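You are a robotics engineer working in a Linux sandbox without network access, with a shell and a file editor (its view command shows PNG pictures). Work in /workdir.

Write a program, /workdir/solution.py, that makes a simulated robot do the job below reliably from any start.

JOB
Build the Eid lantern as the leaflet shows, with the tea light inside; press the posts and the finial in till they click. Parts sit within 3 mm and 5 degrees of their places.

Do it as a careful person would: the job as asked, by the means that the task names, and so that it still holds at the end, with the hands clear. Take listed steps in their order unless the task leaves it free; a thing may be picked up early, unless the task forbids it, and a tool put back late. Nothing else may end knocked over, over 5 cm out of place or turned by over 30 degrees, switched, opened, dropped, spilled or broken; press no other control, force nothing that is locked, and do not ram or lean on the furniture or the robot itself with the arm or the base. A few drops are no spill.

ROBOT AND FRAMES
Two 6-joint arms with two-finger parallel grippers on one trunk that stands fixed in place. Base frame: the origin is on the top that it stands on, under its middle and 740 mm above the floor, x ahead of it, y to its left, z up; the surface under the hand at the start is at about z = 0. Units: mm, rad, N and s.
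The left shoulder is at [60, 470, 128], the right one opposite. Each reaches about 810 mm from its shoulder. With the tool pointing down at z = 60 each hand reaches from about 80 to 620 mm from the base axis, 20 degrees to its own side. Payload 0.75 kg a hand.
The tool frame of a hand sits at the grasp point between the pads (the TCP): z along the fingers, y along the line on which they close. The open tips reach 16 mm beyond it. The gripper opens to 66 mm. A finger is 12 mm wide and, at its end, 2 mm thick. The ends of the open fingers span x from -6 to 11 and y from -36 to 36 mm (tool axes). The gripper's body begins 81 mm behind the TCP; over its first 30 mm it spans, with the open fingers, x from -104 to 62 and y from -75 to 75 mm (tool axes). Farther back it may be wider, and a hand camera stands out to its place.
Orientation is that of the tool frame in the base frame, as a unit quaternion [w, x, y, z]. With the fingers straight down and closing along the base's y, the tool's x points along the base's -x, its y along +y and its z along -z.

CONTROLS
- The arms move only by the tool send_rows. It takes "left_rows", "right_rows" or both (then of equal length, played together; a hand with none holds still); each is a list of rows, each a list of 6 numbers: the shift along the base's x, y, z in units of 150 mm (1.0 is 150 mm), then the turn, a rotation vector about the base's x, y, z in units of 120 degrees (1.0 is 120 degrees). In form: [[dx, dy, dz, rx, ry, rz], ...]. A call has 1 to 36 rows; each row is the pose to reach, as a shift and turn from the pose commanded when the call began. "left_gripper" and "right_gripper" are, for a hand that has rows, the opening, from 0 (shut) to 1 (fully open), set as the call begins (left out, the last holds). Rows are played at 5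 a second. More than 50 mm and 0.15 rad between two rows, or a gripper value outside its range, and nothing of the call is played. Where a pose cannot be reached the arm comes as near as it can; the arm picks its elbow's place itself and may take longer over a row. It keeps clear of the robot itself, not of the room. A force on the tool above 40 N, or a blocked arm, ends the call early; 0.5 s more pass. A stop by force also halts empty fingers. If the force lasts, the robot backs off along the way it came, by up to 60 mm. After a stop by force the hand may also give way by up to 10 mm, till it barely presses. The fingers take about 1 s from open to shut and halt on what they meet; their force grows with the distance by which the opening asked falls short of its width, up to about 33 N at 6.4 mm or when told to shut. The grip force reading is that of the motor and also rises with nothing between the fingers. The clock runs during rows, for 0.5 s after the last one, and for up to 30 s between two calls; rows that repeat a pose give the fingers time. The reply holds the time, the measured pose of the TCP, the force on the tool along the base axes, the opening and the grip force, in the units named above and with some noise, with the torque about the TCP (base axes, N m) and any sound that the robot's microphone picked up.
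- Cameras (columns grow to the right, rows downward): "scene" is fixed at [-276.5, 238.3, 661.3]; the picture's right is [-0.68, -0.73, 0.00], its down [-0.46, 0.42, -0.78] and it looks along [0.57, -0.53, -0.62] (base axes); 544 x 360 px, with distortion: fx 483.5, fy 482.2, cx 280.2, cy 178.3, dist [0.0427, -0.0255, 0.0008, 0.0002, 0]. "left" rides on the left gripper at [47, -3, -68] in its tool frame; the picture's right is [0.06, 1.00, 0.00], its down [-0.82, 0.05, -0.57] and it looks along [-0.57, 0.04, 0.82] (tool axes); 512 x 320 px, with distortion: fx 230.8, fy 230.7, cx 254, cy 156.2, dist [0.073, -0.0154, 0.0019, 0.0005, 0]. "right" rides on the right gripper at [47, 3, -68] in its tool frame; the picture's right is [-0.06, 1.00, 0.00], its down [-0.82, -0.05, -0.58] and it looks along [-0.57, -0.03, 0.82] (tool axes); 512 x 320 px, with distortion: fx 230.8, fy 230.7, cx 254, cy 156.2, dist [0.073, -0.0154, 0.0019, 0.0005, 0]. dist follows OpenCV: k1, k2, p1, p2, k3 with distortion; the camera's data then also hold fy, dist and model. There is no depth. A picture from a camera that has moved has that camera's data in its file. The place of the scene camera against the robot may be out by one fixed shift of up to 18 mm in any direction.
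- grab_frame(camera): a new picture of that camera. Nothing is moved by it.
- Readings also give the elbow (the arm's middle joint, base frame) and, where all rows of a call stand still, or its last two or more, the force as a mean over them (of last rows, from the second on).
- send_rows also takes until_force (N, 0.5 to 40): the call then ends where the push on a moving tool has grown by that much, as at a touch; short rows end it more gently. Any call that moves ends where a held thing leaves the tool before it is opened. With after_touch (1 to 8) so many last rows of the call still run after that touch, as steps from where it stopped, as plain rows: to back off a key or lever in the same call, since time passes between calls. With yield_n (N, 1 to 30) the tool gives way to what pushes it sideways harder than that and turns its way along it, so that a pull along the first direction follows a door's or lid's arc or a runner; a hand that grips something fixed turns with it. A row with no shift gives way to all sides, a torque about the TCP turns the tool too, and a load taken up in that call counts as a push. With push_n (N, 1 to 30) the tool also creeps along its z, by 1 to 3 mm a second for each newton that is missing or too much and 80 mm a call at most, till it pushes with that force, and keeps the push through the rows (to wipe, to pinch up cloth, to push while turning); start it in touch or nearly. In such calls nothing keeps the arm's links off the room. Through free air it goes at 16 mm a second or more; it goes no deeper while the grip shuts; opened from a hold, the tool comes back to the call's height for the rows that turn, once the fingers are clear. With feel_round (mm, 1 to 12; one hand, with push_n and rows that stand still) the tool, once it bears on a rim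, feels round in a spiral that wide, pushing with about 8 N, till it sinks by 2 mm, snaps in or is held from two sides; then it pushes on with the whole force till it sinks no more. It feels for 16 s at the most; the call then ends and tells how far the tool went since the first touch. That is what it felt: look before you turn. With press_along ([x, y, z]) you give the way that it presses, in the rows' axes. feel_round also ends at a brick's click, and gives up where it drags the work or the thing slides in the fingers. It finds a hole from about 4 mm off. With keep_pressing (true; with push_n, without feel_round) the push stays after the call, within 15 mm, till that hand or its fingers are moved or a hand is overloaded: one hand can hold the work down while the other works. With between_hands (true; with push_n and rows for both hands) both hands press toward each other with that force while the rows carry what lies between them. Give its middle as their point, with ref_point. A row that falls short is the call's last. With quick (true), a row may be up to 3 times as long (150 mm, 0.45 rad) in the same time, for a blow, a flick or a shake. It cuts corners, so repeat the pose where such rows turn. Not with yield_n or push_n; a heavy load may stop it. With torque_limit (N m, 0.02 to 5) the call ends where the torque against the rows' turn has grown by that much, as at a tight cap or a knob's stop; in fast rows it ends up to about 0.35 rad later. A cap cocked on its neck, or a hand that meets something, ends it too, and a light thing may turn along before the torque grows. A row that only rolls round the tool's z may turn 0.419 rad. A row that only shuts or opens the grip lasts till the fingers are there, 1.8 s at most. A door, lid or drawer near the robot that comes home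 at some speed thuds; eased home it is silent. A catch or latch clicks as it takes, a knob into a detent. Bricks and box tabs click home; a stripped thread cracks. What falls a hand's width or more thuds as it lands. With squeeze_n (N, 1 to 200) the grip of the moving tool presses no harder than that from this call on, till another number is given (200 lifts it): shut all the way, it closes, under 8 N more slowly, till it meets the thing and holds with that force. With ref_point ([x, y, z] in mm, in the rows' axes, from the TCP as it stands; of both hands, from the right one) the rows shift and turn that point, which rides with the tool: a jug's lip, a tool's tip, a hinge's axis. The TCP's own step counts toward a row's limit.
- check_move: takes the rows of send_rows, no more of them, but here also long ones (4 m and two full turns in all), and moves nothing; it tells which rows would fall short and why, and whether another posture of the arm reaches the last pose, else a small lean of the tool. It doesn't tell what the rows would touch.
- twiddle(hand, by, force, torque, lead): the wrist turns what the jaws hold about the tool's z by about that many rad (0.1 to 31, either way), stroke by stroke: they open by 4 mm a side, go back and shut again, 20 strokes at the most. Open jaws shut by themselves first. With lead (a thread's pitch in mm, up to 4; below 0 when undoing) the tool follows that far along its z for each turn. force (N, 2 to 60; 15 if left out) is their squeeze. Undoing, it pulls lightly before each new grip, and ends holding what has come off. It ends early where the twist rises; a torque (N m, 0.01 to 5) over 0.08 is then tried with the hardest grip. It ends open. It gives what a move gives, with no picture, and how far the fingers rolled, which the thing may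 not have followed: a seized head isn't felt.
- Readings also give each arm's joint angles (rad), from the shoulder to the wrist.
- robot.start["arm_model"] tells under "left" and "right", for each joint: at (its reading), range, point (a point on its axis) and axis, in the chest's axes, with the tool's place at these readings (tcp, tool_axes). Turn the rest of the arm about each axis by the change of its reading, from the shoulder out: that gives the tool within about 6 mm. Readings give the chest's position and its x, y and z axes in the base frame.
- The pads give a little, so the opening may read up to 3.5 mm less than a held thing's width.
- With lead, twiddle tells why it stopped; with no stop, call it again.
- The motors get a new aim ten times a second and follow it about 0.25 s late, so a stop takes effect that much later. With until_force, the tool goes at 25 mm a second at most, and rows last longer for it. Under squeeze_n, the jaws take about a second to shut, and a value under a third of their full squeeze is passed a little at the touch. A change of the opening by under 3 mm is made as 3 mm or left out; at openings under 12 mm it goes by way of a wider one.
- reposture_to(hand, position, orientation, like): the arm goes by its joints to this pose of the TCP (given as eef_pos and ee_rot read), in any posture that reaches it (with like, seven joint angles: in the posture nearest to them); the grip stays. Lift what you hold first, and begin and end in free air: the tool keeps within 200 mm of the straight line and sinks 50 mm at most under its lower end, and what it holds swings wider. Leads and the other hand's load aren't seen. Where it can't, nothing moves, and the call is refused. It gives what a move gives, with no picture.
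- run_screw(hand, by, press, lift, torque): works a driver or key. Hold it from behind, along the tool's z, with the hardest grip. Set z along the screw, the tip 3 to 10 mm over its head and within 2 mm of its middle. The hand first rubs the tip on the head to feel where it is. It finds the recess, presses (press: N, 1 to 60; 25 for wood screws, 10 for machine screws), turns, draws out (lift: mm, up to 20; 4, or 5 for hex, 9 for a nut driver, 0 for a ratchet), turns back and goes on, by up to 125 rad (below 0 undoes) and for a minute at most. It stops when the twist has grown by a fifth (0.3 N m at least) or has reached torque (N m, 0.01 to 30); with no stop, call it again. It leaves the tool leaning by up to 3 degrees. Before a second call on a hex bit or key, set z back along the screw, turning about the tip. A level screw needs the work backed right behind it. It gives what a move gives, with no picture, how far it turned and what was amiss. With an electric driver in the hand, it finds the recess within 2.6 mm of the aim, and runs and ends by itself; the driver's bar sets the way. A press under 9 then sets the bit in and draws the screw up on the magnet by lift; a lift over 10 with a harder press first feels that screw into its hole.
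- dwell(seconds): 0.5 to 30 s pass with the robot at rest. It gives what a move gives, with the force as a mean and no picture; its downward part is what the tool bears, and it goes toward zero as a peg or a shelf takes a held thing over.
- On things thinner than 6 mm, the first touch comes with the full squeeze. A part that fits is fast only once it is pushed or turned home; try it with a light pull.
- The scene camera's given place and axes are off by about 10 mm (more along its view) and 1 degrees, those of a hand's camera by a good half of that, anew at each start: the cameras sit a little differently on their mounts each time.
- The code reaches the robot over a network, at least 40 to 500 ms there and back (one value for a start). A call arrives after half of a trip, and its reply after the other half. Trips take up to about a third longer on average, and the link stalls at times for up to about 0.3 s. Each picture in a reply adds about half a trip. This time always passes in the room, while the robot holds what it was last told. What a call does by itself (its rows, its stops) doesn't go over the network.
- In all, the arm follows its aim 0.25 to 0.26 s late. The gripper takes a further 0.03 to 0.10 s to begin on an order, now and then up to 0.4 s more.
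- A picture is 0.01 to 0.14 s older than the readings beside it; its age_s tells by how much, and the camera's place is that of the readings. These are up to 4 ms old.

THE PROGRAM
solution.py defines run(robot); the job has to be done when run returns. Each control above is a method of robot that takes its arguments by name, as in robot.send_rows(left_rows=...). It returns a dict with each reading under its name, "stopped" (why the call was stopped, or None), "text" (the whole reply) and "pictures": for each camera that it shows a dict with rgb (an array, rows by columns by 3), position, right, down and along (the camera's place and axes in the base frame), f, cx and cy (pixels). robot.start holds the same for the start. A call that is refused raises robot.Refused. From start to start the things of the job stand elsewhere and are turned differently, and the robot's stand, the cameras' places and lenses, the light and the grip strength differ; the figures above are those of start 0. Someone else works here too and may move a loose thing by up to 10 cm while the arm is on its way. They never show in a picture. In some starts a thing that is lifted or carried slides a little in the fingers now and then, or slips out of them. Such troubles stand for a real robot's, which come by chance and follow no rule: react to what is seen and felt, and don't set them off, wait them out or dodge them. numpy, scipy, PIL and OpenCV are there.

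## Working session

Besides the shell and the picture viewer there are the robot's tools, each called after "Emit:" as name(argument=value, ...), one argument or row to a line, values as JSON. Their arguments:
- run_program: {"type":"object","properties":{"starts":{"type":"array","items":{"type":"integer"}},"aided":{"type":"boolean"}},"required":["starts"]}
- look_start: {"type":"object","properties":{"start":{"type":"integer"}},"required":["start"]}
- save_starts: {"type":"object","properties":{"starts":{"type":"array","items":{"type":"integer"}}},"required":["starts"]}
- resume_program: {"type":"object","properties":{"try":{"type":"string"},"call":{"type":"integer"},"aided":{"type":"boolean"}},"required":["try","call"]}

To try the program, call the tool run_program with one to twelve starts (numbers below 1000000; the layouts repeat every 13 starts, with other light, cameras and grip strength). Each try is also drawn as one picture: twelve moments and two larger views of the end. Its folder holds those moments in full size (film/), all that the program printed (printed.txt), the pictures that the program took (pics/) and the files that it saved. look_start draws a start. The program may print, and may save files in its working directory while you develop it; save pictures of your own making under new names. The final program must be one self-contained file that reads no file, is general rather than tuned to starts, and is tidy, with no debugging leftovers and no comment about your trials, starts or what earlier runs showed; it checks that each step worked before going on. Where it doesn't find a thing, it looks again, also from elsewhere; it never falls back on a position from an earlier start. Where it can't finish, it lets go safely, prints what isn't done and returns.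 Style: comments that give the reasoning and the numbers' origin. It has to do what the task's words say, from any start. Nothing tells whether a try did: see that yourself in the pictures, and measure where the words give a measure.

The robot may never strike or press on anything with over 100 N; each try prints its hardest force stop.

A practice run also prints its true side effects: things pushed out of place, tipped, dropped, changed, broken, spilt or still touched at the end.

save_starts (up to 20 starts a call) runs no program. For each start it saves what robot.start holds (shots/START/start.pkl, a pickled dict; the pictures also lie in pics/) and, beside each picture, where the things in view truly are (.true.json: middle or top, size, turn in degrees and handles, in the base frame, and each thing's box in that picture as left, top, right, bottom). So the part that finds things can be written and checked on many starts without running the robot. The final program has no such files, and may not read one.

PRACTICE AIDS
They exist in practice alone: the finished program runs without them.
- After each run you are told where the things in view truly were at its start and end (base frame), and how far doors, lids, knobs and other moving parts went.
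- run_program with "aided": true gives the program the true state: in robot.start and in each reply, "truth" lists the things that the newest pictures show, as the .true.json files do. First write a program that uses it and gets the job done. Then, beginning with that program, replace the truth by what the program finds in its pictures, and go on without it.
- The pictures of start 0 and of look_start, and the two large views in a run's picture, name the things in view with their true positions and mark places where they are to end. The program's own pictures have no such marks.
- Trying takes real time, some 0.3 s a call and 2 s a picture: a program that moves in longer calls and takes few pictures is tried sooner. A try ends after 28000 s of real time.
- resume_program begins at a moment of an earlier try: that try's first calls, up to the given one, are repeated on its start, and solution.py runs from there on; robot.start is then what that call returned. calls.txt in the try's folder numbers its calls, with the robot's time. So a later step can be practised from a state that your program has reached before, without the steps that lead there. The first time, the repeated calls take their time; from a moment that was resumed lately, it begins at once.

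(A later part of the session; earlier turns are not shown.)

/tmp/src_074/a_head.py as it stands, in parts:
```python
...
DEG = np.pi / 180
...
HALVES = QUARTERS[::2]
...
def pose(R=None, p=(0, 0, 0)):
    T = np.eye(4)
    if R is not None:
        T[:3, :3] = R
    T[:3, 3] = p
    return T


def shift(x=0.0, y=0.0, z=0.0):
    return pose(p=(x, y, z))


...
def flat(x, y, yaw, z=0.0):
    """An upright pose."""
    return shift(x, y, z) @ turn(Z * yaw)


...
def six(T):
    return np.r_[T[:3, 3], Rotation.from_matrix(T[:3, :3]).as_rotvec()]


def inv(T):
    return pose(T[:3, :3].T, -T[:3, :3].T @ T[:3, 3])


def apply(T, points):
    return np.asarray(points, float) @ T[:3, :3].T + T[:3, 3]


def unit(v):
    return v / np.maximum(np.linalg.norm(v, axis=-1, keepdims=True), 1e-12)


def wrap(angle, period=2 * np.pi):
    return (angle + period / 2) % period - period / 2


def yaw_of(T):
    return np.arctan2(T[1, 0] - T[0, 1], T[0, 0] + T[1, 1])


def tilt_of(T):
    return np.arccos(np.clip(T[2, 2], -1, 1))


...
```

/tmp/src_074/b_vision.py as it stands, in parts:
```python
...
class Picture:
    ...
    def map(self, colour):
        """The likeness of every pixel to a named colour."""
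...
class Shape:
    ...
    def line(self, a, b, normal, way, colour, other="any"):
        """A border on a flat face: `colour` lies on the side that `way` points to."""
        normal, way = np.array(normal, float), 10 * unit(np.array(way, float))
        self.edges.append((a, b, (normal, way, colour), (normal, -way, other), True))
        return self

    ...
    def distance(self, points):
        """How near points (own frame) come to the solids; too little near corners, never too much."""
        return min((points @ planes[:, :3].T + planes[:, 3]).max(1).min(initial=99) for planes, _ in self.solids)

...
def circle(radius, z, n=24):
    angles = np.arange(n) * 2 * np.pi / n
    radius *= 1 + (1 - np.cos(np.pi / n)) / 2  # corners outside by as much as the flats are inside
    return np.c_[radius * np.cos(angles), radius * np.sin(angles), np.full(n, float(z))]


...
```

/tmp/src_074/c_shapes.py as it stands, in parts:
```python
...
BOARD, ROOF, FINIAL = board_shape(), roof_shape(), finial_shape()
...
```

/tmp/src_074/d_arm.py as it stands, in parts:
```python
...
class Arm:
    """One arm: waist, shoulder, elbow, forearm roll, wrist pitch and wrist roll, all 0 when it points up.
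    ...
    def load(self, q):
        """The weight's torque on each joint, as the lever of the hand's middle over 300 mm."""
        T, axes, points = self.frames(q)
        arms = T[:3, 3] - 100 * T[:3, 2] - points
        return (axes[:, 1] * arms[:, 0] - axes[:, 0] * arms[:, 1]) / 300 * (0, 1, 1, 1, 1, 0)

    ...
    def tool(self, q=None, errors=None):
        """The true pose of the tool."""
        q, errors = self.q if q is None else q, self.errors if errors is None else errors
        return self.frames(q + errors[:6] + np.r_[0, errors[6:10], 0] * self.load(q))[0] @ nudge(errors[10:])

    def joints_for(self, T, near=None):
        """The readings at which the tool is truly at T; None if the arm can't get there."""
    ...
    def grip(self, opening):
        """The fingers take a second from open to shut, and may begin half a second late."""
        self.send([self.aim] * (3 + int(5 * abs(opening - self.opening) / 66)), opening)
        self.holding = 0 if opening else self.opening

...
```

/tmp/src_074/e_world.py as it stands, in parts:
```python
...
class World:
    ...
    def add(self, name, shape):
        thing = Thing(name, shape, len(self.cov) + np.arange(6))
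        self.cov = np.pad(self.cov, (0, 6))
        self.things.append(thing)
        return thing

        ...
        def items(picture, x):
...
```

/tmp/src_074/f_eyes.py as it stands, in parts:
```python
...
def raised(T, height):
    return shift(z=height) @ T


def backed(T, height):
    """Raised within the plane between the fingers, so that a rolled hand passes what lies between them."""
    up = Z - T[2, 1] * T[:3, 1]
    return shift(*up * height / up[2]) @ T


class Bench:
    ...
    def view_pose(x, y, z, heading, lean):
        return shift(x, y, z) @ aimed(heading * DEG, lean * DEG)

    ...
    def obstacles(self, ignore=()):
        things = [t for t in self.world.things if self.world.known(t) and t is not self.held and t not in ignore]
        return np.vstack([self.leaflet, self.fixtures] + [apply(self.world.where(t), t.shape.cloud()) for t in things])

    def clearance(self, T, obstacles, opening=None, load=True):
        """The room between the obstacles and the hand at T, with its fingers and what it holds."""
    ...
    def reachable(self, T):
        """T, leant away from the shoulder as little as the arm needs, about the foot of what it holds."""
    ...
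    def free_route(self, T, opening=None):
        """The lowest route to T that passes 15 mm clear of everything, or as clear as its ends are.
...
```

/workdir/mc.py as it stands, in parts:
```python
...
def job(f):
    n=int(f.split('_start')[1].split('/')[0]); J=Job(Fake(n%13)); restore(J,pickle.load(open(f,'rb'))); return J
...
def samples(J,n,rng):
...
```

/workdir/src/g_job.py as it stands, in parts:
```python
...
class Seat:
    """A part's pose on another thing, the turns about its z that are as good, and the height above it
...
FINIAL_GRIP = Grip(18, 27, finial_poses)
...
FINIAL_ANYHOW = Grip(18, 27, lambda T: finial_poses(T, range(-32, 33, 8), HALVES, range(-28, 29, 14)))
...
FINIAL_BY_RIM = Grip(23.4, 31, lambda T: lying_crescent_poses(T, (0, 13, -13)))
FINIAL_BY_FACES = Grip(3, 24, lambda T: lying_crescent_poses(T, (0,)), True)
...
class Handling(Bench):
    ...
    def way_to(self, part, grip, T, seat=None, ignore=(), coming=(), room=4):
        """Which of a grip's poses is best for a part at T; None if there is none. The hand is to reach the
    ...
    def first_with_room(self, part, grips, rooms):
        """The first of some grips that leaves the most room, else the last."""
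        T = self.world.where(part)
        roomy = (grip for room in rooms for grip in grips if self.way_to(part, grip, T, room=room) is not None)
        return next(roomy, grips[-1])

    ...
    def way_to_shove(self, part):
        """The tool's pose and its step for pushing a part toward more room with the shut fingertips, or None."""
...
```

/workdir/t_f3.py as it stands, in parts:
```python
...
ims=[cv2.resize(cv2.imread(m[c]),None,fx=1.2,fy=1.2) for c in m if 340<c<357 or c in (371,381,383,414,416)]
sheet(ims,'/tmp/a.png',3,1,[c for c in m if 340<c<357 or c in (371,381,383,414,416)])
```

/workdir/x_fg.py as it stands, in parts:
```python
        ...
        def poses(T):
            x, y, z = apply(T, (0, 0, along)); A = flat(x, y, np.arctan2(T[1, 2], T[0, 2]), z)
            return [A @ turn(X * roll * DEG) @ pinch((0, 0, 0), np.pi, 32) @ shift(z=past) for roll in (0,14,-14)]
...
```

View /tmp/c1.png

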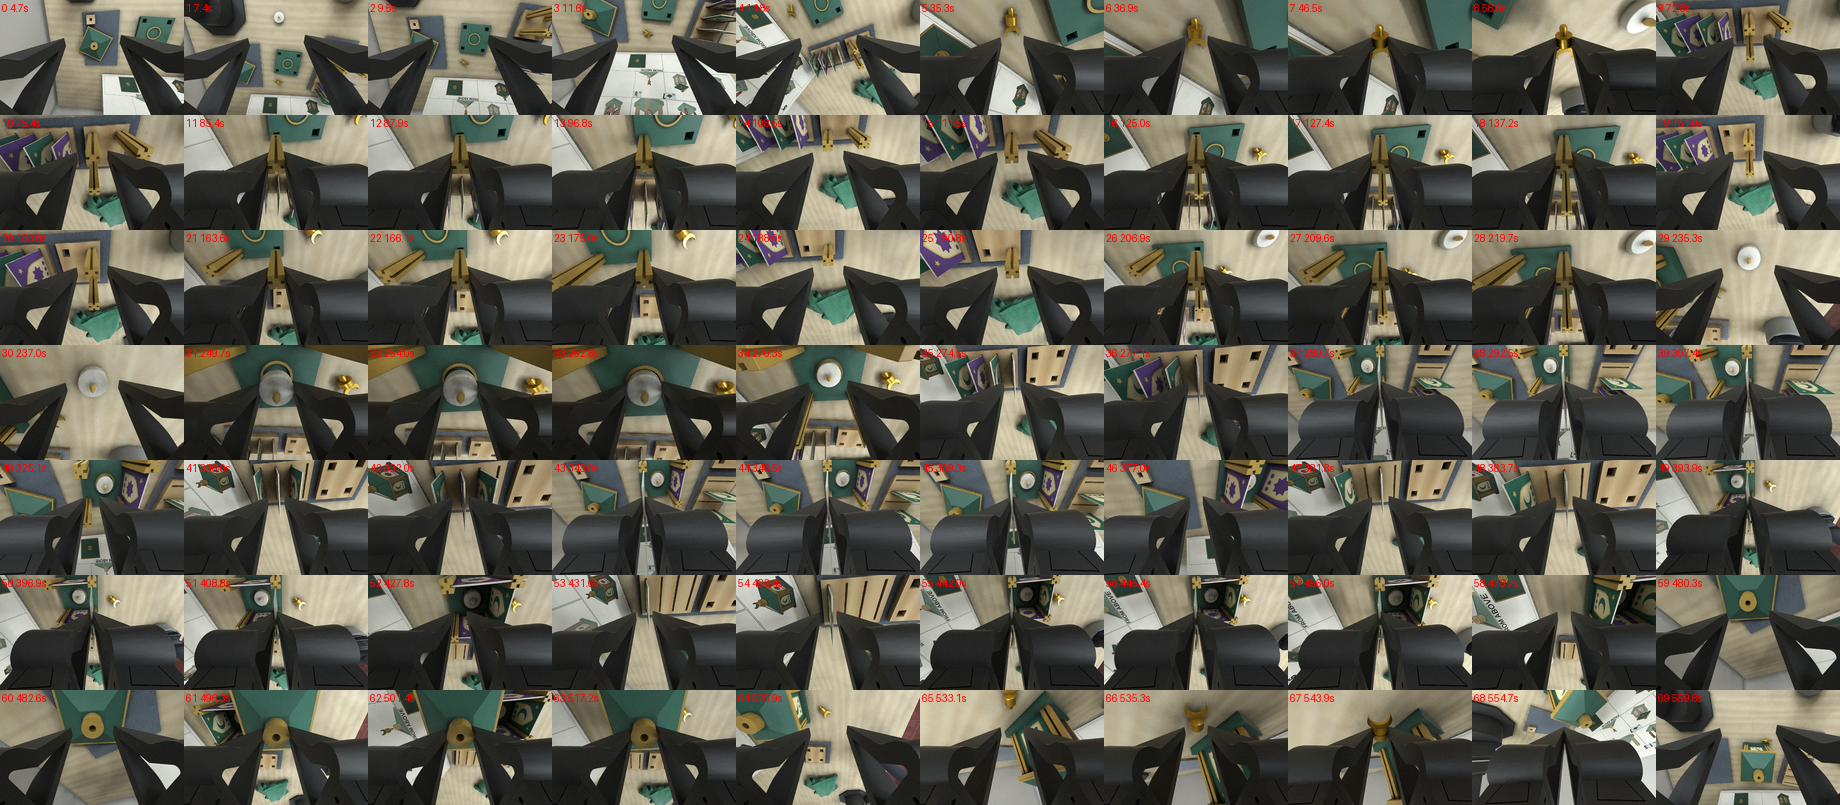

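```bash
cd /workdir && cat t_sh.py; echo ------; cat devhooks.py; echo ------; cat x_all.py; echo ------; cat x_fin.py; echo -----; cat x_drop.py
```

```text
from mc import *
import glob
J,p,need=load(sorted(glob.glob('runs/037_start22/look_*.pkl'))[-1]); F=J.finial; J.held=None
l=[l for l in open('runs/037_start22/log.txt') if 'found finial' in l][-1]
v=np.array(l.split('[')[1].split(']')[0].split(),float); F.pose=nudge(v*[1,1,1,DEG,DEG,DEG]); F.on=None
print('axis',F.pose[:3,2],'board',six(J.board.pose),'base',six(J.base.pose))
J.arm.q=J.arm.joints_for(J.reachable(shift(342,-275,260)@aimed(0,0.5))); J.arm.opening=30
start,step=J.way_to_shove(F); print(start,step,J.arm.joints_for(start))
T=raised(start,35); obs=J.obstacles()
print('ends',J.clearance(T,obs,30),J.clearance(T,obs,0))
for level in range(45,380,25):
    path=J.route(T,level,10)
    print(level,None if path is None else np.round([J.clearance(J.arm.tool(q),obs,30) for q in path][::4]))
------


# ======== development only
import pickle, os, time, traceback, copy
np.set_printoptions(precision=2, suppress=True, linewidth=200)
class Rec:
    def __init__(s, robot): s.r=robot; s.start=robot.start; s.Refused=robot.Refused; s.n=0; s.last=None; s.truth=robot.start.get('truth'); s.t=0; s.npic=0
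    def watch(s):
        seen=s.__dict__.setdefault('seen',{})
        for t in s.truth:
            if any(k in t['name'] for k in ('base','rack','roof','tea','finial','board')):
                c=np.array(t['centre']); old=seen.get(t['name']); J=DEV['job']
                held=J is not None and J.held is not None and J.held.name.split()[0] in t['name']
                if old is not None and not held and not old[1] and np.linalg.norm(c-old[0])>8: log('!! MOVED',t['name'],old[0],'->',c,'yaw',t['yaw'],'tilt',t['tilt'])
                seen[t['name']]=(c,held)
    def __getattr__(s,name):
        if name.startswith('__'): raise AttributeError(name)
        def call(**kw):
            s.n+=1; r=getattr(s.r,name)(**kw)
            if r.get('truth'):
                s.truth=r['truth']; s.watch()
            if name=='grab_frame': s.npic+=1
            s.t=r.get('t',s.t); s.last=r
            return r
        return call
LOG=open('log.txt','w'); DEV={'verbose':True,'draw':True,'job':None,'point':None}
def log(*a): print(*a,file=LOG,flush=True)
def hook(cls,name):
    def deco(f):
        old=getattr(cls,name)
        setattr(cls,name,lambda s,*a,**k:f(old,s,*a,**k))
    return deco
def rel(J):
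    """held thing against the base, else the tool in the world"""
    if J is None: return ''
    if J.held is not None and J.base.pose is not None:
        T=inv(J.base.pose)@J.world.where(J.held); v=six(turn(Z*-(yaw_of(T)-wrap(yaw_of(T),np.pi/2)))@T)
        return 'held %s %s'%(T[:3,3],v[3:]/DEG)
    return 'tool %s'%J.arm.tool()[:3,3].round(1)
@hook(Arm,'send')
def _(old,s,aims,opening=None,**k):
    import sys
    try: ok=old(s,aims,opening,**k)
    except Lost:
        log('%3d %6.1f !! LOST'%(s.robot.n,s.robot.t),DEV['job'].held and DEV['job'].held.name,rel(DEV['job']),'o%.1f'%s.opening,s.stopped,s.robot.last['text'].partition('heard')[2][:40]); raise
    r=s.robot.last
    extra=[l for l in r['text'].split('\n') if not l.startswith(('t:','left_','right_','chest','right joints'))]
    f=sys._getframe(2); who=f.f_code.co_name
    if who=='follow': who=f.f_back.f_code.co_name
    if s.side=='right': log('%3d %6.1f %-8s'%(s.robot.n,s.robot.t,who),rel(DEV['job']),'F',s.force.round(1),'o%.1f'%s.opening,s.stopped or '',' '.join(extra)[:200])
    return ok
def overlay(fit,pic,scale=2):
    im=(255*np.clip(pic.rgb/255,0,1)**0.75).astype(np.uint8)[:,:,::-1]
    im=cv2.resize(im,None,fx=scale,fy=scale,interpolation=cv2.INTER_CUBIC)
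    for i,m in fit.marks.items():
        if not len(m.points) or m.picture is not pic: continue
        T=fit.items[i][2]; g,w=m.choose(T,1.5); uv=pic.project(apply(T,m.points))
        for p,ww in zip(uv,w):
            cv2.circle(im,tuple(int(v) for v in ((p+0.5)*scale-0.5)*16),12,(0,255,0) if ww>0.15 else (0,0,255),-1,cv2.LINE_AA,4)
    return im
def state(J):
    W=J.world; idx=lambda o: None if o is None else 'arm' if o is J.arm else W.things.index(o)
    return copy.deepcopy(dict(arm={k:v for k,v in J.arm.__dict__.items() if k!='robot'},cov=W.cov,last_q=W.last_q,leaflet=J.leaflet,held=idx(J.held),
        things=[(t.name,t.pose,idx(t.on)) for t in W.things],extra={k:v for k,v in J.__dict__.items() if k in ('fixtures',)},seats=[(idx(t),idx(s.on),s.pose,s.turns,s.rim) for t,s in J.seats.items()],homes=[(idx(t),idx(s.on),s.pose,s.turns,s.rim) for t,s in J.homes.items()]))
def restore(J,st):
    st=copy.deepcopy(st); W=J.world; J.arm.__dict__.update(st['arm']); W.cov,W.last_q,J.leaflet=np.pad(st['cov'],(0,len(W.cov)-len(st['cov']))),st['last_q'],st['leaflet']
    ref=lambda i: None if i is None else J.arm if i=='arm' else W.things[i]
    for t,(name,T,on) in zip(W.things,st['things']):
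        t.name,t.pose,t.on=name,T,ref(on)
        if 'panel' in name: t.shape=PANELS[name.split()[0]]
    J.held=ref(st['held']); J.__dict__.update(st['extra']); J.seats={ref(t):Seat(ref(o),*r) for t,o,*r in st.get('seats',[])}; J.homes={ref(t):Seat(ref(o),*r) for t,o,*r in st.get('homes',[])}
def checkpoint(J,tag):
    n=J.robot.n; pickle.dump(state(J),open('cp_%s.pkl'%tag,'wb')); log('== checkpoint',tag,'call',n,'t',J.robot.t)
@hook(World,'fit')
def _(old,s,pic,wanted,*a,**k):
    fit=old(s,pic,wanted,*a,**k); DEV['fit']=fit
    return fit
@hook(Bench,'study')
def _(old,s,pic,*needed):
    n=s.robot.n; before=rel(s); held=None if s.held is None else s.held.pose.copy()
    fresh=s.robot.last is not None and 'pictures' in s.robot.last and not hasattr(pic,'n'); pic.n=n
    if DEV['draw'] and fresh and s.finial.pose is not None:
        p=copy.copy(pic); p._maps={}; p.rgb=pic.rgb.astype(np.float16)
        pickle.dump((state(s),p.__dict__,[s.world.things.index(t) for t in needed]),open('look_%03d.pkl'%n,'wb'))
    missing=old(s,pic,*needed); fit=DEV['fit']
    if s.finial.pose is not None:
        log('%3d   look'%n,' '.join('%s %.2f/%d'%(t.name[:6],fit.shares[t],fit.counts[t]) for t in fit.shares if fit.counts[t]),'s%.1f'%fit.surprise,
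            'MISSING %s'%[t.name for t in missing] if missing else '','' if held is None else 'grip %s'%(gap(held,s.held.pose)*[1,1,1,57.3,57.3,57.3]),'->',rel(s))
        if DEV['draw']: cv2.imwrite('fit_%03d.jpg'%n,overlay(fit,pic))
    return missing
@hook(Handling,'follow_slide')
def _(old,s,pic):
    a=s.held.pose; old(s,pic)
    if s.held.pose is not a: log('%3d   !! SLIDE'%s.robot.n,s.held.name,gap(a,s.held.pose)*[1,1,1,57.3,57.3,57.3])
@hook(Bench,'search')
def _(old,s,thing,*a,**k):
    log('%3d   !! SEARCH'%s.robot.n,thing.name); r=old(s,thing,*a,**k); log('   found',thing.name,six(s.world.where(thing))*[1,1,1,57.3,57.3,57.3]); return r
@hook(Handling,'sits')
def _(old,s,part,*a,**k):
    ok=old(s,part,*a,**k); log('  seated' if ok else '  !! NOT seated',part.name,six(inv(s.seats[part].pose)@part.pose)*[1,1,1,57.3,57.3,57.3]); return ok
@hook(Trouble,'__init__')
def _(old,s,*a):
    old(s,*a); log('   !! %s'%type(s).__name__,*a)
@hook(Lost,'__init__')
def _(old,s,*a):
    old(s,*a)
    if 'fingers' not in a[0]: log('   !! Lost',*a)
@hook(Handling,'shove')
def _(old,s,part):
    log('   !! SHOVE',part.name,part.pose[:3,3]); old(s,part); log('   shoved to',part.pose[:3,3])
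def begin(robot,resume=None):
    J=Job(Rec(robot)); DEV['job']=J
    if resume:
        st=pickle.load(open(resume,'rb')); restore(J,st[0] if isinstance(st,tuple) else st)
    return J
@hook(Arm,'balks')
def _(old,s,path,*a):
    b=old(s,path,*a); DEV['asks']=DEV.get('asks',0)+1
    if DEV['verbose']: log('%3d %6.1f ask %s'%(s.robot.n,s.robot.t,'pose' if a else 'route'),s.tool(path[-1])[:3,3].round(),'NO '+s.robot.last['text'][28:130] if b else 'yes')
    return b
@hook(Handling,'first_with_room')
def _(old,s,part,grips,rooms):
    g=old(s,part,grips,rooms); log('   grip for',part.name,grips.index(g),six(part.pose)[:3]); return g
------
CP=[-1]
@hook(Job,'__init__')
def _(old,s,robot):
    old(s,robot); DEV['job']=s
@hook(Job,'plan')
def _(old,s):
    old(s); checkpoint(s,'survey')
@hook(Job,'do')
def _(old,s,*a):
    CP[0]+=1
    try: old(s,*a)
    except Exception:
        log(traceback.format_exc()); checkpoint(s,'fail'); raise
    checkpoint(s,'%02d'%CP[0])
@hook(Job,'survey')
def _(old,s):
    try: old(s)
    except Exception:
        log(traceback.format_exc()); raise
final_run=run
def run(robot):
    if 'RESUME' not in globals(): return final_run(Rec(robot))
    J=begin(robot,RESUME); J.robot.n=CALL; CP[0]=FIRST-1
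    J.to_do=list(J.seats)[max(FIRST-2,0):]
    try:
        globals().get('prelude',lambda J:0)(J)
        if FIRST<2: CP[0]=-1; J.make_room()
        J.assemble(); print('built')
    except Exception as e:
        log(traceback.format_exc()); print('FAILED',repr(e))
    J.withdraw()
------
def run(robot):
    J=begin(robot,'/workdir/runs/020_start0/cp_roof.pkl')
    J.world.put(J.board,flat(282-5,-347+9,-95*DEG+0.025),J.ON_TABLE)
    print(J.purple_side())
    J.set_finial(0.0); log('  seated',six(J.finial.pose)*[1,1,1,57.3,57.3,57.3])
-----
@hook(Handling,'hover')
def _(old,s,seat,a,looks):
    if s.held is s.finial and DROPS:
        T=s.over(seat,seat.rim+22,a)@inv(s.held.pose)
        x,y,z=DROPS.pop(0); U=s.reachable(shift(x,y,z)@T)
        s.travel(U); s.arm.grip(30); log('   !! DROP at',s.world.where(s.held)[:3,3]); raise Lost('the part has left the fingers')
    return old(s,seat,a,looks)
@hook(Bench,'search')
def _(old,s,thing):
    old(s,thing); log('   !! found at',apply(inv(s.base.pose),s.world.where(thing)[:3,3]),'true',[(t['centre'],t['yaw'],t['tilt']) for t in s.robot.truth if thing.name.split()[0] in t['name']])
```

```bash
cd /workdir && sed -n 60,155p src/c_shapes.py
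```

```text
    shape = Shape().stack([square(57, 0), square(57, BASE_TOP)], [None, "green", "green"])
    for socket in SOCKETS:
        mouth = apply(socket, square(7.1, 0))
        for a, b in zip(mouth, np.roll(mouth, -1, 0)):
            shape.line(a, b, Z, np.cross(unit(b - a), Z), "green")
    top = BASE_TOP + RING_HEIGHT
    ring = [circle(23.1, BASE_TOP), circle(23.1, top), circle(19.8, top), circle(19.8, BASE_TOP)]
    shape.stack(ring, [None, "gold", "gold", "gold", None], hides=False)
    shape.patch("green", np.vstack([border(square(52, BASE_TOP)), circle(31, BASE_TOP)]))
    shape.patch("green", border(square(66, BASE_TOP / 2)), -1)
    return shape.patch("gold", circle(21.5, top), 0.7).patch("gold", circle(8, top), -0.5).lying(90 * DEG)


def post_shape():
    """16 mm square with a groove 3 wide and 4 deep in each face, on a wooden peg; the origin is at its shoulder."""
    face = np.array([(7.9, -7.9, 0), (7.9, -1.5, 0), (4, -1.5, 0), (4, 1.5, 0), (7.9, 1.5, 0)])
    outline = np.vstack([apply(turn(Z * k * np.pi / 2), face) for k in range(4)])
    shape = Shape(0.65).stack([outline, outline + POST_LENGTH * Z], ["gold"] * 3, hides=False)
    for half, at in [(4, (0, 0))] + [(3.2, (4.7 * sx, 4.7 * sy)) for sx in (1, -1) for sy in (1, -1)]:
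        shape.solid(square(half, 0, at=at) + square(half, POST_LENGTH, at=at))
    shape.patch("gold", [(x, y, 25) for x in range(-30, 31, 5) for y in (-4, 0, 4)]).lying(np.pi)
    return shape.stack([square(6, -PEG_LENGTH), square(6, 0)], ["wood", "wood", None])


def rack_shape():
    """A felt board with two wooden blocks, one for the posts and one for the panels."""
    shape = Shape().stack([square(62.5, z, 135) for z in (0, 7.7)], [None, "wood", "felt"])
    blocks = [(44.8, (0, -67.5)), (63.9, (0, 63))]
    for half, at in blocks:
        shape.stack([square(45.9, z, half, at) for z in (7.7, 21)], ["wood"] * 3)
    shape.patch("felt", np.vstack([border(square(55, 7.7, 129)), border(square(40, 7.7, 8, (0, -122)))]))
    shape.patch("felt", border(square(71, 4, 143)), -1)
    shape.patch("felt", np.vstack([border(square(36, 21, half - 9, at)) for half, at in blocks]), -1)
    return shape.patch("gold", np.vstack([apply(at, square(4, 50)) for at in RACK_POSTS]), 0.3)


def board_shape():
    """The felt board on which the small parts came, with a wooden holder."""
    shape = Shape(0.4).stack([square(75, z, 115) for z in (0, BOARD_TOP)], [None, "wood", "felt"])
    shape.stack([square(17.5, z, at=(40, -85)) for z in (BOARD_TOP, 20)], ["wood"] * 3)
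    shape.patch("felt", border(square(69, BOARD_TOP, 109))).patch("felt", border(square(83, 4, 123)), -1)
    return shape.patch("felt", border(square(10, 20, at=(40, -85))), -0.3)


def panel_shape(colour):
    """Printed on both faces (x across, z up from its foot), with white cut edges."""
    low, high = (square(PANEL_WIDTH / 2, z, PANEL_THICKNESS / 2) for z in (0, PANEL_HEIGHT))
    walls = [([low[i], low[(i + 1) % 4], high[(i + 1) % 4], high[i]], ("card" if i % 2 else colour))
             for i in range(4)]
    return Shape(0.3, 7.0).mesh(walls + [(low[::-1], "card"), (high, "card")], True).solid(low + high)


def tea_light_shape():
    top = TEA_LIGHT_HEIGHT
    shape = Shape().stack([circle(19, 0), circle(19, top)], ["white"] * 3, creases=True)
    flame = [circle(r, z, 12) for r, z in ((2.5, top), (4.4, 22), (4.2, 27), (0.7, 35.7))]
    shape.stack(flame, [None, "gold", "gold", "gold", None])
    shape.patch("white", np.vstack([circle(11, top), circle(15, top)])).patch("white", circle(29, top / 2), -1)
    return shape.patch("gold", circle(1.5, 25, 4), 0.3).lying(0)


def roof_shape():
    """A green pyramid with a gold collar round the finial's hole. Its gold eave fits over the posts
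    like a lid, with 1.5 mm of play."""
    shape = Shape().stack([square(57, 0), square(57, 11), square(53.1, 11), square(15.5, 42.5)],
                          [None, "gold", "gold", "green", None], creases=True)
    collar = [circle(14.1, 42.5), circle(14.1, COLLAR_TOP), circle(4.2, COLLAR_TOP), circle(4.2, 52)]
    shape.stack(collar, ["green", "gold", "gold", "any", None], hides=False, creases=True)
    shape.solid(np.vstack(collar[:2]))
    shape.patch("gold", circle(9, COLLAR_TOP)).patch("gold", border(square(55, 11)), 0.5)
    return shape.patch("green", border(square(46, 17))).patch("green", border(square(64, 11)), -1).lying(90 * DEG)


def finial_shape():
    """A round-tipped peg under a barrel, and on it a crescent in the x-z plane; the origin is at its shoulder."""
    profile = ((1.5, -9.8), (3.2, -8.4), (4, -6), (4, 0), (9, 0), (9, 13.5), (3, 16.5))
    shape = Shape(0.45).stack([circle(r, z, 20) for r, z in profile], ["gold"] * 7 + [None])
    outer = [(11.7 * np.sin(a), CRESCENT_MIDDLE - 11.7 * np.cos(a)) for a in np.linspace(-126, 126, 17) * DEG]
    inner = [(9 * np.sin(a), 32.8 - 9 * np.cos(a)) for a in np.linspace(-103, 103, 17) * DEG]
    # Each ring is one cut across the crescent, from horn to horn.
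    cuts = [[(xo, -1.5, zo), (xo, 1.5, zo), (xi, 1.5, zi), (xi, -1.5, zi)] for (xo, zo), (xi, zi) in zip(outer, inner)]
    shape.stack(cuts, ["gold"] * 18)
    # It lies with its crescent level, toward +x and 2 degrees down.
    shape.patch("gold", [(x, y, 13) for x in (2, 7, 12) for y in (-5, 0, 5)] + [(19, y, 10) for y in (-4, 0, 4)])
    shape.patch("gold", [(x, y, 10) for x in (-5, 24, 29) for y in ((0,) if x < 0 else (-9.5, 9.5))], 0.3)
    shape.patch("gold", border(square(32, 8, 18, (12, 0))), -1.5)
    level = pose(np.array([Y, Z, X]).T, (0, 0, 9.4))
    # After a fall the crescent may also stand on its rim, 6 degrees up.
    rest, on_rim = level @ turn(X * 2 * DEG), level @ turn(X * -6 * DEG) @ turn(Z * 90 * DEG)
    about_face = flat(22, 0, np.pi)
    return shape.lying(2 * np.pi, rest, [about_face @ rest, on_rim, about_face @ on_rim])


BASE, POST, RACK, TEA_LIGHT = base_shape(), post_shape(), rack_shape(), tea_light_shape()
BOARD, ROOF, FINIAL = board_shape(), roof_shape(), finial_shape()
PANELS = {colour: panel_shape(colour) for colour in ("purple", "green")}
```

```bash
cd /workdir && cat mc.py; echo -----; cat relook.py; echo -----; cat t_cover.py; echo ----; cat t_fs.py; sed -n 1,58p src/c_shapes.py | grep -n "HAND\|FINGER" ; ls runs | tail -80 | tr '\n' ' '
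```

```text
from relook import *
import time
def job(f):
    n=int(f.split('_start')[1].split('/')[0]); J=Job(Fake(n%13)); restore(J,pickle.load(open(f,'rb'))); return J
CPS=['runs/030_start13','runs/030_start14','runs/030_start17','runs/030_start18','runs/030_start19','runs/030_start20','runs/033_start21','runs/033_start22','runs/033_start23','runs/033_start24','runs/033_start25']
def samples(J,n,rng):
    obs=J.obstacles([J.finial]); out=[]
    while len(out)<n:
        p=rng.uniform(-170,170,2); d=np.linalg.norm(np.maximum(abs(p)-57,0))
        if d<9 or d>110: continue
        xy=apply(J.base.pose,(*p,0))[:2]
        z=BOARD_TOP if J.on_board(xy,0) else 0
        if len(J.leaflet):
            foot=J.leaflet[J.leaflet[:,2]==0]
            if xy[0]>np.interp(xy[1],foot[:,1],foot[:,0],np.inf,np.inf)-10: continue
        T=flat(*xy,rng.uniform(0,6.28),z)@shift(x=-8)@FINIAL.rest
        o=obs[obs[:,2]>z+1]
        if FINIAL.distance(apply(inv(T),o))<1.0: continue
        if (np.linalg.norm(o[:,:2]-xy,axis=1)<6).any(): continue
        out.append((d,T))
    return out
if __name__=='__main__':
    rng=np.random.default_rng(0); R=[]
    WIDE=Grip(18,26,lambda T: finial_poses(T,range(-40,41,10),HALVES,range(-42,43,7)))
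    for c in CPS:
        J=job('/workdir/'+c+'/cp_11.pkl'); F=J.finial
        for d,T in samples(J,25,rng):
            F.pose=T; t=time.time()
            a=J.way_to(F,FINIAL_ANYHOW,T,room=-1) is not None
            b=a or J.way_to(F,WIDE,T,room=-1) is not None
            R.append((d,a,b,time.time()-t))
    R=np.array(R)
    for lo,hi in ((9,25),(25,45),(45,70),(70,110)):
        m=(R[:,0]>=lo)&(R[:,0]<hi); print(lo,hi,m.sum(),R[m,1:].mean(0))
-----
from dev import *
import os
_c=os.getcwd(); os.chdir('/workdir/tmp'); exec(open('/workdir/devhooks.py').read().split("@hook(Arm,'send')")[0]); 
_h=open('/workdir/devhooks.py').read(); exec(_h[_h.index('def overlay'):_h.index("@hook(World,'fit')")]); os.chdir(_c)
def load(f):
    st,pd,need=pickle.load(open(f,'rb'))
    n=int(f.split('_start')[1].split('/')[0]); J=Job(Fake(n if os.path.exists(f'/workdir/shots/{n}') else n%13)); restore(J,st)
    p=Picture.__new__(Picture); p.__dict__=pd; p.rgb=p.rgb.astype(np.float32)
    return J,p,[J.world.things[i] for i in need]
if __name__=='__main__':
    ims=[]; x0,y0,x1,y1,sc=map(int,sys.argv[1].split(','))
    for f in sys.argv[2:]:
        J,p,need=load(f); fit=J.world.fit([p],J.with_load(*need))
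        print(f[-7:-4],' '.join('%s %.2f/%d'%(t.name[:6],fit.shares[t],fit.counts[t]) for t in fit.shares if fit.counts[t]),'s%.1f'%fit.surprise)
        ims.append(overlay(fit,p,sc)[y0*sc:y1*sc,x0*sc:x1*sc])
    sheet(ims,'/workdir/tmp/s.png',min(len(ims),max(1,1600//((x1-x0)*sc))),1)
-----
from relook import *
import time
from multiprocessing import Pool
def cases():
    rng=np.random.default_rng(1); out=[]
    for d in sorted(glob.glob('runs/050_start*')):
        n=int(d.split('start')[1])
        for k,cp in enumerate(('01','02','03','04')):
            if not os.path.exists(f'{d}/cp_{cp}.pkl'): continue
            J=Job(Fake(n%13)); restore(J,pickle.load(open(f'{d}/cp_{cp}.pkl','rb'))); post=J.posts[k]
            a,b=J.world.where(post)[:2,3],J.over(J.seats[post],0)[:2,3]; obs=J.obstacles([post]); got=0
            while got<3:
                c=a+(b-a)*rng.uniform(0,1)+rng.normal(0,35,2); yaw=rng.uniform(0,2*np.pi); u=np.array([np.cos(yaw),np.sin(yaw)])
                s=(obs[:,:2]-c)@u; t=(obs[:,:2]-c)@[-u[1],u[0]]; m=(abs(s)<56)&(abs(t)<9)
                if m.any() and obs[m,2].max()>24: continue
                S=np.r_[s[m],-56,56]; H=np.r_[obs[m,2],0,0]
                sl=np.linspace(-.4,.4,41); h=np.array([(H-x*S).max() for x in sl]); i=h.argmin()
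                ax=unit(np.r_[u,sl[i]]); x=unit(np.cross(Z,ax))
                out.append((d,n,cp,k,pose(np.array([x,np.cross(ax,x),ax]).T,np.r_[c,h[i]+8])@shift(z=-44))); got+=1
    return out
def rolled(places,angles,rolls,depth=5):
    grips=[turn(Z*r*DEG)@pinch((0,0,z),way,a)@shift(z=depth) for z in places for way in QUARTERS for a in angles for r in rolls]
    grips=[G for G in grips if HAND.distance(apply(inv(G),POST.cloud()))>5]
    return lambda T:[T@G for G in grips if (T@G)[2,2]<-0.5]
SETS={'top':Grip(16,30,rolled((85,70),range(-60,61,10),(0,)),True),'any':Grip(16,26,rolled((50,70,30,88,12),range(-130,131,20),(0,)),True),
 'any2':Grip(16,26,rolled((50,70,30,92,8),range(-140,141,10),(0,),3),True),'roll':Grip(16,28,rolled((50,70,30,92,8),range(-130,131,20),(0,18,-18,33,-33),3),True)}
def one(c):
    d,n,cp,k,T=c; J=Job(Fake(n%13)); restore(J,pickle.load(open(f'{d}/cp_{cp}.pkl','rb'))); post=J.posts[k]; J.world.put(post,T,J.DROPPED); r=[]
    for name,g in SETS.items():
        r.append(J.way_to(post,g,T,room=1.5) is not None)
        if r[-1]: return r+[True]*(len(SETS)+1-len(r))
    return r+[J.way_to_shove(post) is not None]
if __name__=='__main__':
    C=cases(); t=time.time()
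    with Pool(2) as p: R=np.array(p.map(one,C,1))
    print(len(C),R.mean(0),time.time()-t)
    for k in range(4): print(k,R[[c[3]==k for c in C]].mean(0))
    pickle.dump((C,R),open('/tmp/cover.pkl','wb'))
----
from relook import *
import glob,re
A=[];B=[]
for d in sorted(glob.glob('runs/041_start*')+glob.glob('runs/039_start2[679]')):
    L=open(d+'/log.txt').read().split('\n'); stage=0
    for i,l in enumerate(L):
        if 'checkpoint 10' in l: stage=1
        if 'checkpoint 11' in l: stage=2
        if stage and 'look' in l[:12] and ' tool ' in l and 'roof' in l:
            f='%s/look_%s.pkl'%(d,l[:3].strip().zfill(3))
            if not os.path.exists(f): continue
            J,p,need=load(f)
            if J.roof.on is not J.base: continue
            if J.finial in need and J.finial.on is J.roof:
                fit=J.world.fit(p,J.with_load(J.roof)); A.append((round(fit.shares[J.finial],2),fit.counts[J.finial],f[5:]))
            elif J.finial.on is None:
                J.study(p,J.roof)
                for sp in (J.DROPPED,):
                    J.world.put(J.finial,J.seats[J.finial].pose,sp,J.roof)
                    fit=J.world.fit(p,J.with_load(J.roof)); B.append((round(fit.shares[J.finial],2),fit.counts[J.finial]))
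print('there',[float(a[0]) for a in sorted(set(A))]); print('absent',[(float(a),b) for a,b in sorted(B)])
19:FINGERS = [(side, finger_shape(side)) for side in (1, -1)]
20:FINGERTIP = np.array([4.2, 0, 12.9])
22:HAND = (Shape().solid(square(83, -81, 75, (-21, 0)) + square(83, -111, 75, (-21, 0)))
28:    return [(picture, shape, inv(camera_in_tool) @ shift(y=side * opening / 2), wanted) for side, shape in FINGERS]
42:        if np.reshape(list(fit.found.values()), (-1, len(FINGERS))).mean(0).min() > 0.75:
061_start117 061_start118 061_start119 061_start120 061_start121 061_start122 061_start123 061_start124 061_start125 061_start127 061_start128 061_start129 062_start3001 062_start3002 062_start3003 062_start3004 062_start3005 062_start3006 062_start3007 062_start3008 062_start3009 062_start3010 062_start3011 062_start3012 063_start3007 063_start3011 064_start3007 065_start3007 066_start3007 068_start134 068_start147 068_start160 068_start173 068_start3007 068_start43 068_start56 068_start95 069_start43 070_start134 070_start160 070_start3007 070_start43 070_start56 070_start95 071_start3007 071_start43 072_start147 072_start173 072_start186 072_start199 072_start3007 072_start43 073_start212 073_start225 073_start238 073_start43 074_start4001 074_start4002 074_start4003 074_start4004 074_start4005 074_start4006 074_start4007 074_start4008 074_start4009 074_start4010 074_start4011 074_start4012 075_start5001 075_start5002 075_start5003 075_start5004 075_start5005 075_start5006 075_start5007 075_start5008 075_start5009 075_start5010 075_start5011 075_start5012 
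```

```bash
cd /workdir && cat dev.py | head -40; sed -n 20,26p src/c_shapes.py; ls runs/061_start129 | grep cp_; cat > t_near.py <<'EOF'
from mc import *
Arm.balks=lambda s,*a: False
J=job('/workdir/runs/061_start129/cp_11.pkl'); F=J.finial
print(six(J.base.pose), J.base.pose[:3,3])
rel=apply(inv(flat(277,-198,175*DEG)),(214,-145,0)); print(rel)
J.base.pose=flat(277,-198,yaw_of(J.base.pose)+wrap(175*DEG-yaw_of(J.base.pose),np.pi/2))
J.arm.q=J.arm.joints_for(J.view_pose(150,-220,280,0,-20)); J.arm.opening=66
for yaw in range(-15,345,45):
    T=flat(214,-145,yaw*DEG)@shift(x=-12)@FINIAL.rest; F.pose=T
    pen=FINIAL.distance(apply(inv(T),J.obstacles([F])))
    t=time.time(); w=J.way_to_shove(F); t=time.time()-t
    s=''
    if w:
        st,step=w; U=raised(st,35)
        s='start %s tilt %.0f step %s route %s clear(66) %.1f clear(0) %.1f'%(st[:3,3].round(),180-tilt_of(st)/DEG,step.round(),J.free_route(U,0) is not None,J.clearance(U,J.obstacles(),66),J.clearance(U,J.obstacles(),0))
        s+=' '+str([round(J.clearance(raised(U,h),J.obstacles(),66)) for h in range(0,160,20)])+str([round(J.clearance(raised(U,h),J.obstacles(),0)) for h in range(0,160,20)])
    print(yaw,'gap %.0f'%pen,'%.1fs'%t,s)
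EOF
python3 t_near.py
```

```text
import glob, pickle, sys, json
for f in sorted(glob.glob('/workdir/src/*.py')):
    exec(compile(open(f).read(), f, 'exec'))
np.set_printoptions(precision=2, suppress=True, linewidth=200)
from sheet import sheet
def qmat(q): return Rotation.from_quat([q[1],q[2],q[3],q[0]]).as_matrix()
def draw(fit, pic, scale=3, crop=None, gamma=0.75):
    im=(255*np.clip(pic.rgb/255,0,1)**gamma).astype(np.uint8)[:,:,::-1]
    im=cv2.resize(im,None,fx=scale,fy=scale,interpolation=cv2.INTER_CUBIC)
    for i,m in fit.marks.items():
        if m.picture is not pic or not len(m.points): continue
        T=fit.items[i][2]
        g,w=m.choose(T,1.5); uv=pic.project(apply(T,m.points))
        for p,ww in zip(uv,w):
            c=tuple(int(v) for v in ((p+0.5)*scale-0.5)*16)
            cv2.circle(im,c,16,(0,255,0) if ww>0.15 else (0,0,255),-1,cv2.LINE_AA,4)
    if crop is not None:
        x0,y0,x1,y1=[int(c*scale) for c in crop]; im=im[y0:y1,x0:x1]
    return im
def resid(fit):
    out=[]
    for i,m in fit.marks.items():
        T=fit.items[i][2]; g,w=m.choose(T,1.5); r=g; k=w>0.15
        out.append(r[k])
    r=np.concatenate(out); return float(np.sqrt(np.mean(r**2))) if len(r) else 0
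class Fake:
    def __init__(s,n): s.start=pickle.load(open(f'/workdir/shots/{n}/start.pkl','rb'))
def survey_data(n):
    f=sorted(glob.glob(f'/workdir/runs/01[23]_start{n}/out.pkl'))[-1]
    return pickle.load(open(f,'rb'))
def setup(n,D=None):
    D=survey_data(n) if D is None else D
    R=Arm(Fake(n),'right')
    R.gains=table_gains([d['data']['rgb'] for d in D[:5]])
    P=[]
    for d in D:
        class G:
            def grab_frame(s,camera): return {'pictures':{'right':d['data']}}
        R.robot=G(); R.read=d['read']; R.q=d['q']; R.opening=d['opening']
        P.append(R.look())
FINGERTIP = np.array([4.2, 0, 12.9])
# The gripper's body as the task gives it, a wider part behind it up to the wrist, and the camera.
HAND = (Shape().solid(square(83, -81, 75, (-21, 0)) + square(83, -111, 75, (-21, 0)))
        .solid(square(90, -111, 80, (-20, 0)) + square(60, -230, 60))
        .solid(square(25, -52, 25, (50, 0)) + square(25, -111, 25, (50, 0))))


cp_00.pkl
cp_01.pkl
cp_02.pkl
cp_03.pkl
cp_04.pkl
cp_05.pkl
cp_06.pkl
cp_07.pkl
cp_08.pkl
cp_09.pkl
cp_10.pkl
cp_11.pkl
cp_12.pkl
cp_survey.pkl
[ 275.4  -200.89    0.04    0.     -0.     -0.08] [ 275.4  -200.89    0.04]
[ 67.38 -47.31   0.  ]
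-15 gap 1 5.4s start [ 206. -166.   18.] tilt 38 step [24. 89.  0.] route False clear(66) 3.2 clear(0) 13.5 [3, 3, 2, -2, 1, 14, 30, 46][14, 14, 11, 10, 7, 19, 32, 46]
30 gap 1 5.9s start [ 193. -165.   14.] tilt 42 step [46. 80.  0.] route False clear(66) 5.4 clear(0) 5.4 [5, 4, 2, 2, 15, 29, 36, 50][5, 16, 23, 19, 14, 26, 38, 50]
75 gap 1 6.4s start [ 228. -106.   14.] tilt 42 step [-46. -80.   0.] route True clear(66) 1.7 clear(0) 5.6 [2, 5, 6, 7, 15, 21, 33, 48][6, 16, 14, 15, 14, 21, 33, 48]
120 gap 1 6.0s start [ 222. -118.   14.] tilt 42 step [-65. -65.   0.] route True clear(66) -4.5 clear(0) 11.4 [-4, 0, 4, 9, 15, 15, 26, 40][11, 7, 3, 4, 7, 15, 28, 40]
165 gap -0 5.2s start [ 222. -121.   14.] tilt 42 step [-65. -65.   0.] route True clear(66) -4.8 clear(0) 9.7 [-5, -2, 2, 8, 15, 15, 26, 40][10, 9, 3, 2, 5, 14, 27, 40]
210 gap -1 5.0s start [ 224. -109.   14.] tilt 42 step [-46. -80.   0.] route True clear(66) -0.8 clear(0) 4.2 [-1, 2, 3, 4, 16, 22, 34, 49][4, 14, 14, 11, 11, 19, 34, 49]
255 gap -0 5.7s start [ 200. -176.   18.] tilt 38 step [21. 79.  0.] route False clear(66) 6.2 clear(0) 20.0 [6, 6, 4, 2, 2, 16, 30, 46][20, 18, 17, 13, 11, 22, 34, 46]
300 gap 1 5.8s start [ 212. -182.   18.] tilt 38 step [ 0. 82.  0.] route False clear(66) 8.1 clear(0) 15.7 [8, 8, 8, 4, 1, 17, 32, 38][16, 16, 12, 6, 3, 18, 33, 38]
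```

```bash
cd /workdir && cat > t_near2.py <<'EOF'
from mc import *
from multiprocessing import Pool
Arm.balks=lambda s,*a: False
def near_samples(J,n,rng,far=70):
    out=[]
    while len(out)<n:
        (d,T),=samples(J,1,rng)
        if d<far:
            if rng.random()<0.25: T=T@inv(FINIAL.rest)@FINIAL.mixups[1]
            out.append((d,T))
    return out
def cases(n=8,seed=0):
    rng=np.random.default_rng(seed); out=[]
    for c in sorted(glob.glob('/workdir/runs/061_start*/cp_11.pkl')):
        J=job(c); out+=[(c,d,T) for d,T in near_samples(J,n,rng)]
    return out
def routes(J,U,opening):
    r=[]
    for o in (66,opening):
        J.arm.opening=o; r.append(J.free_route(U,opening) is not None)
        if r[-1]: return 'wide' if o==66 else 'narrow'
    q=J.arm.q; J.arm.q=J.arm.joints_for(J.reachable(pose(J.arm.tool()[:3,:3],J.MIDDLE)))
    ok=J.free_route(U,opening) is not None; J.arm.q=q
    return 'detour' if ok else 'NONE'
def one(c):
    f,d,T=c; J=job(f); F=J.finial; F.pose,F.on=T,None; t=time.time()
    x,y=T[:2,3]; v=min(J.VIEWS+J.MORE_VIEWS,key=lambda v: np.hypot(v[0]+30-x,v[1]-y))
    J.arm.q=J.arm.joints_for(J.reachable(J.view_pose(*v))); J.arm.opening=66
    def take(grip,seat=None):
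        for room in J.ROOMS:
            k=J.way_to(F,grip,T,seat,room=room)
            if k is not None: return routes(J,J.reachable(backed(grip.poses(T)[k],60)),grip.opening)+' %s'%room
        return 'NOWAY'
    seat=J.seats[F]; roughly=Seat(seat.on,seat.pose,np.add.outer(HALVES,np.arange(-30,31,15)*DEG).ravel(),seat.rim)
    if J.way_to(F,FINIAL_GRIP,T) is not None: r='direct '+take(FINIAL_GRIP,roughly)
    else:
        G=[FINIAL_ANYHOW,FINIAL_BY_RIM if abs(T[2,0])<0.5 else FINIAL_BY_FACES]; g=J.first_with_room(F,G,J.ROOMS)
        r='any%d '%G.index(g)+take(g)
    if 'NO' in r:
        J.arm.opening=66; w=J.way_to_shove(F)
        r+=' | shove '+('NOWAY' if not w else routes(J,raised(w[0],35),0))
    return r,time.time()-t
if __name__=='__main__':
    C=cases()
    with Pool(2) as p: R=p.map(one,C,1)
    pickle.dump((C,R),open('/tmp/near.pkl','wb'))
    import collections
    for k,n in sorted(collections.Counter(r for r,t in R).items()): print(n,k,[round(c[1]) for c,r in zip(C,R) if r[0]==k][:12])
    print('longest',max(t for r,t in R))
EOF
time OMP_NUM_THREADS=1 python3 t_near2.py
```

```text
2 any0 wide -1 [22, 17]
3 any0 wide 0 [57, 33, 64]
7 any0 wide 1.5 [23, 48, 48, 44, 51, 36, 49]
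34 any0 wide 4 [40, 61, 56, 47, 49, 50, 29, 36, 37, 44, 52, 36]
19 any1 NOWAY | shove NOWAY [21, 31, 53, 22, 48, 51, 23, 15, 39, 54, 53, 23]
2 any1 NOWAY | shove narrow [13, 13]
7 any1 NOWAY | shove wide [11, 55, 53, 17, 13, 14, 14]
2 any1 wide -1 [40, 11]
1 any1 wide 0 [62]
1 any1 wide 1.5 [41]
5 any1 wide 4 [26, 10, 14, 34, 59]
13 direct wide 4 [62, 53, 45, 61, 34, 21, 37, 55, 38, 55, 38, 38]
longest 15.707496881484985
real	2m18.543s
user	4m14.534s
sys	0m11.773s
```

```bash
cd /workdir && cat > t_near3.py <<'EOF'
from t_near2 import *
C,R=pickle.load(open('/tmp/near.pkl','rb'))
fs=sorted({c[0] for c in C}); ims=[]
for f in fs:
    J=job(f); im=np.full((400,400,3),255,np.uint8); c0=J.base.pose[:2,3]
    px=lambda p:(int(200-(p[1]-c0[1])*0.8),int(200-(p[0]-c0[0])*0.8))
    for p in sorted(J.obstacles([J.finial]),key=lambda p:p[2]):
        g=int(max(220-p[2],0)); cv2.circle(im,px(p),1,(g,g,g),-1)
    for c,r in zip(C,R):
        if c[0]==f:
            col=(0,0,255) if r[0].endswith('NOWAY') else (255,0,0) if 'shove' in r[0] else (0,160,0)
            cv2.line(im,px(apply(c[2],(0,0,-9))),px(apply(c[2],(0,0,36))),col,3); cv2.circle(im,px(apply(c[2],(0,0,30))),7,col,1)
    cv2.arrowedLine(im,px(c0),px(c0+unit(J.arm.shoulder[:2]-c0)*50),(0,150,255),2)
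    cv2.putText(im,f.split('_start')[1][:3]+str(c0.round()),(5,390),0,0.5,(0,0,0))
    ims.append(im)
cv2.imwrite('/tmp/a.png',np.vstack([np.hstack(ims[k:k+4]) for k in range(0,12,4)]))
EOF
python3 t_near3.py
```

```text
(no output)
```

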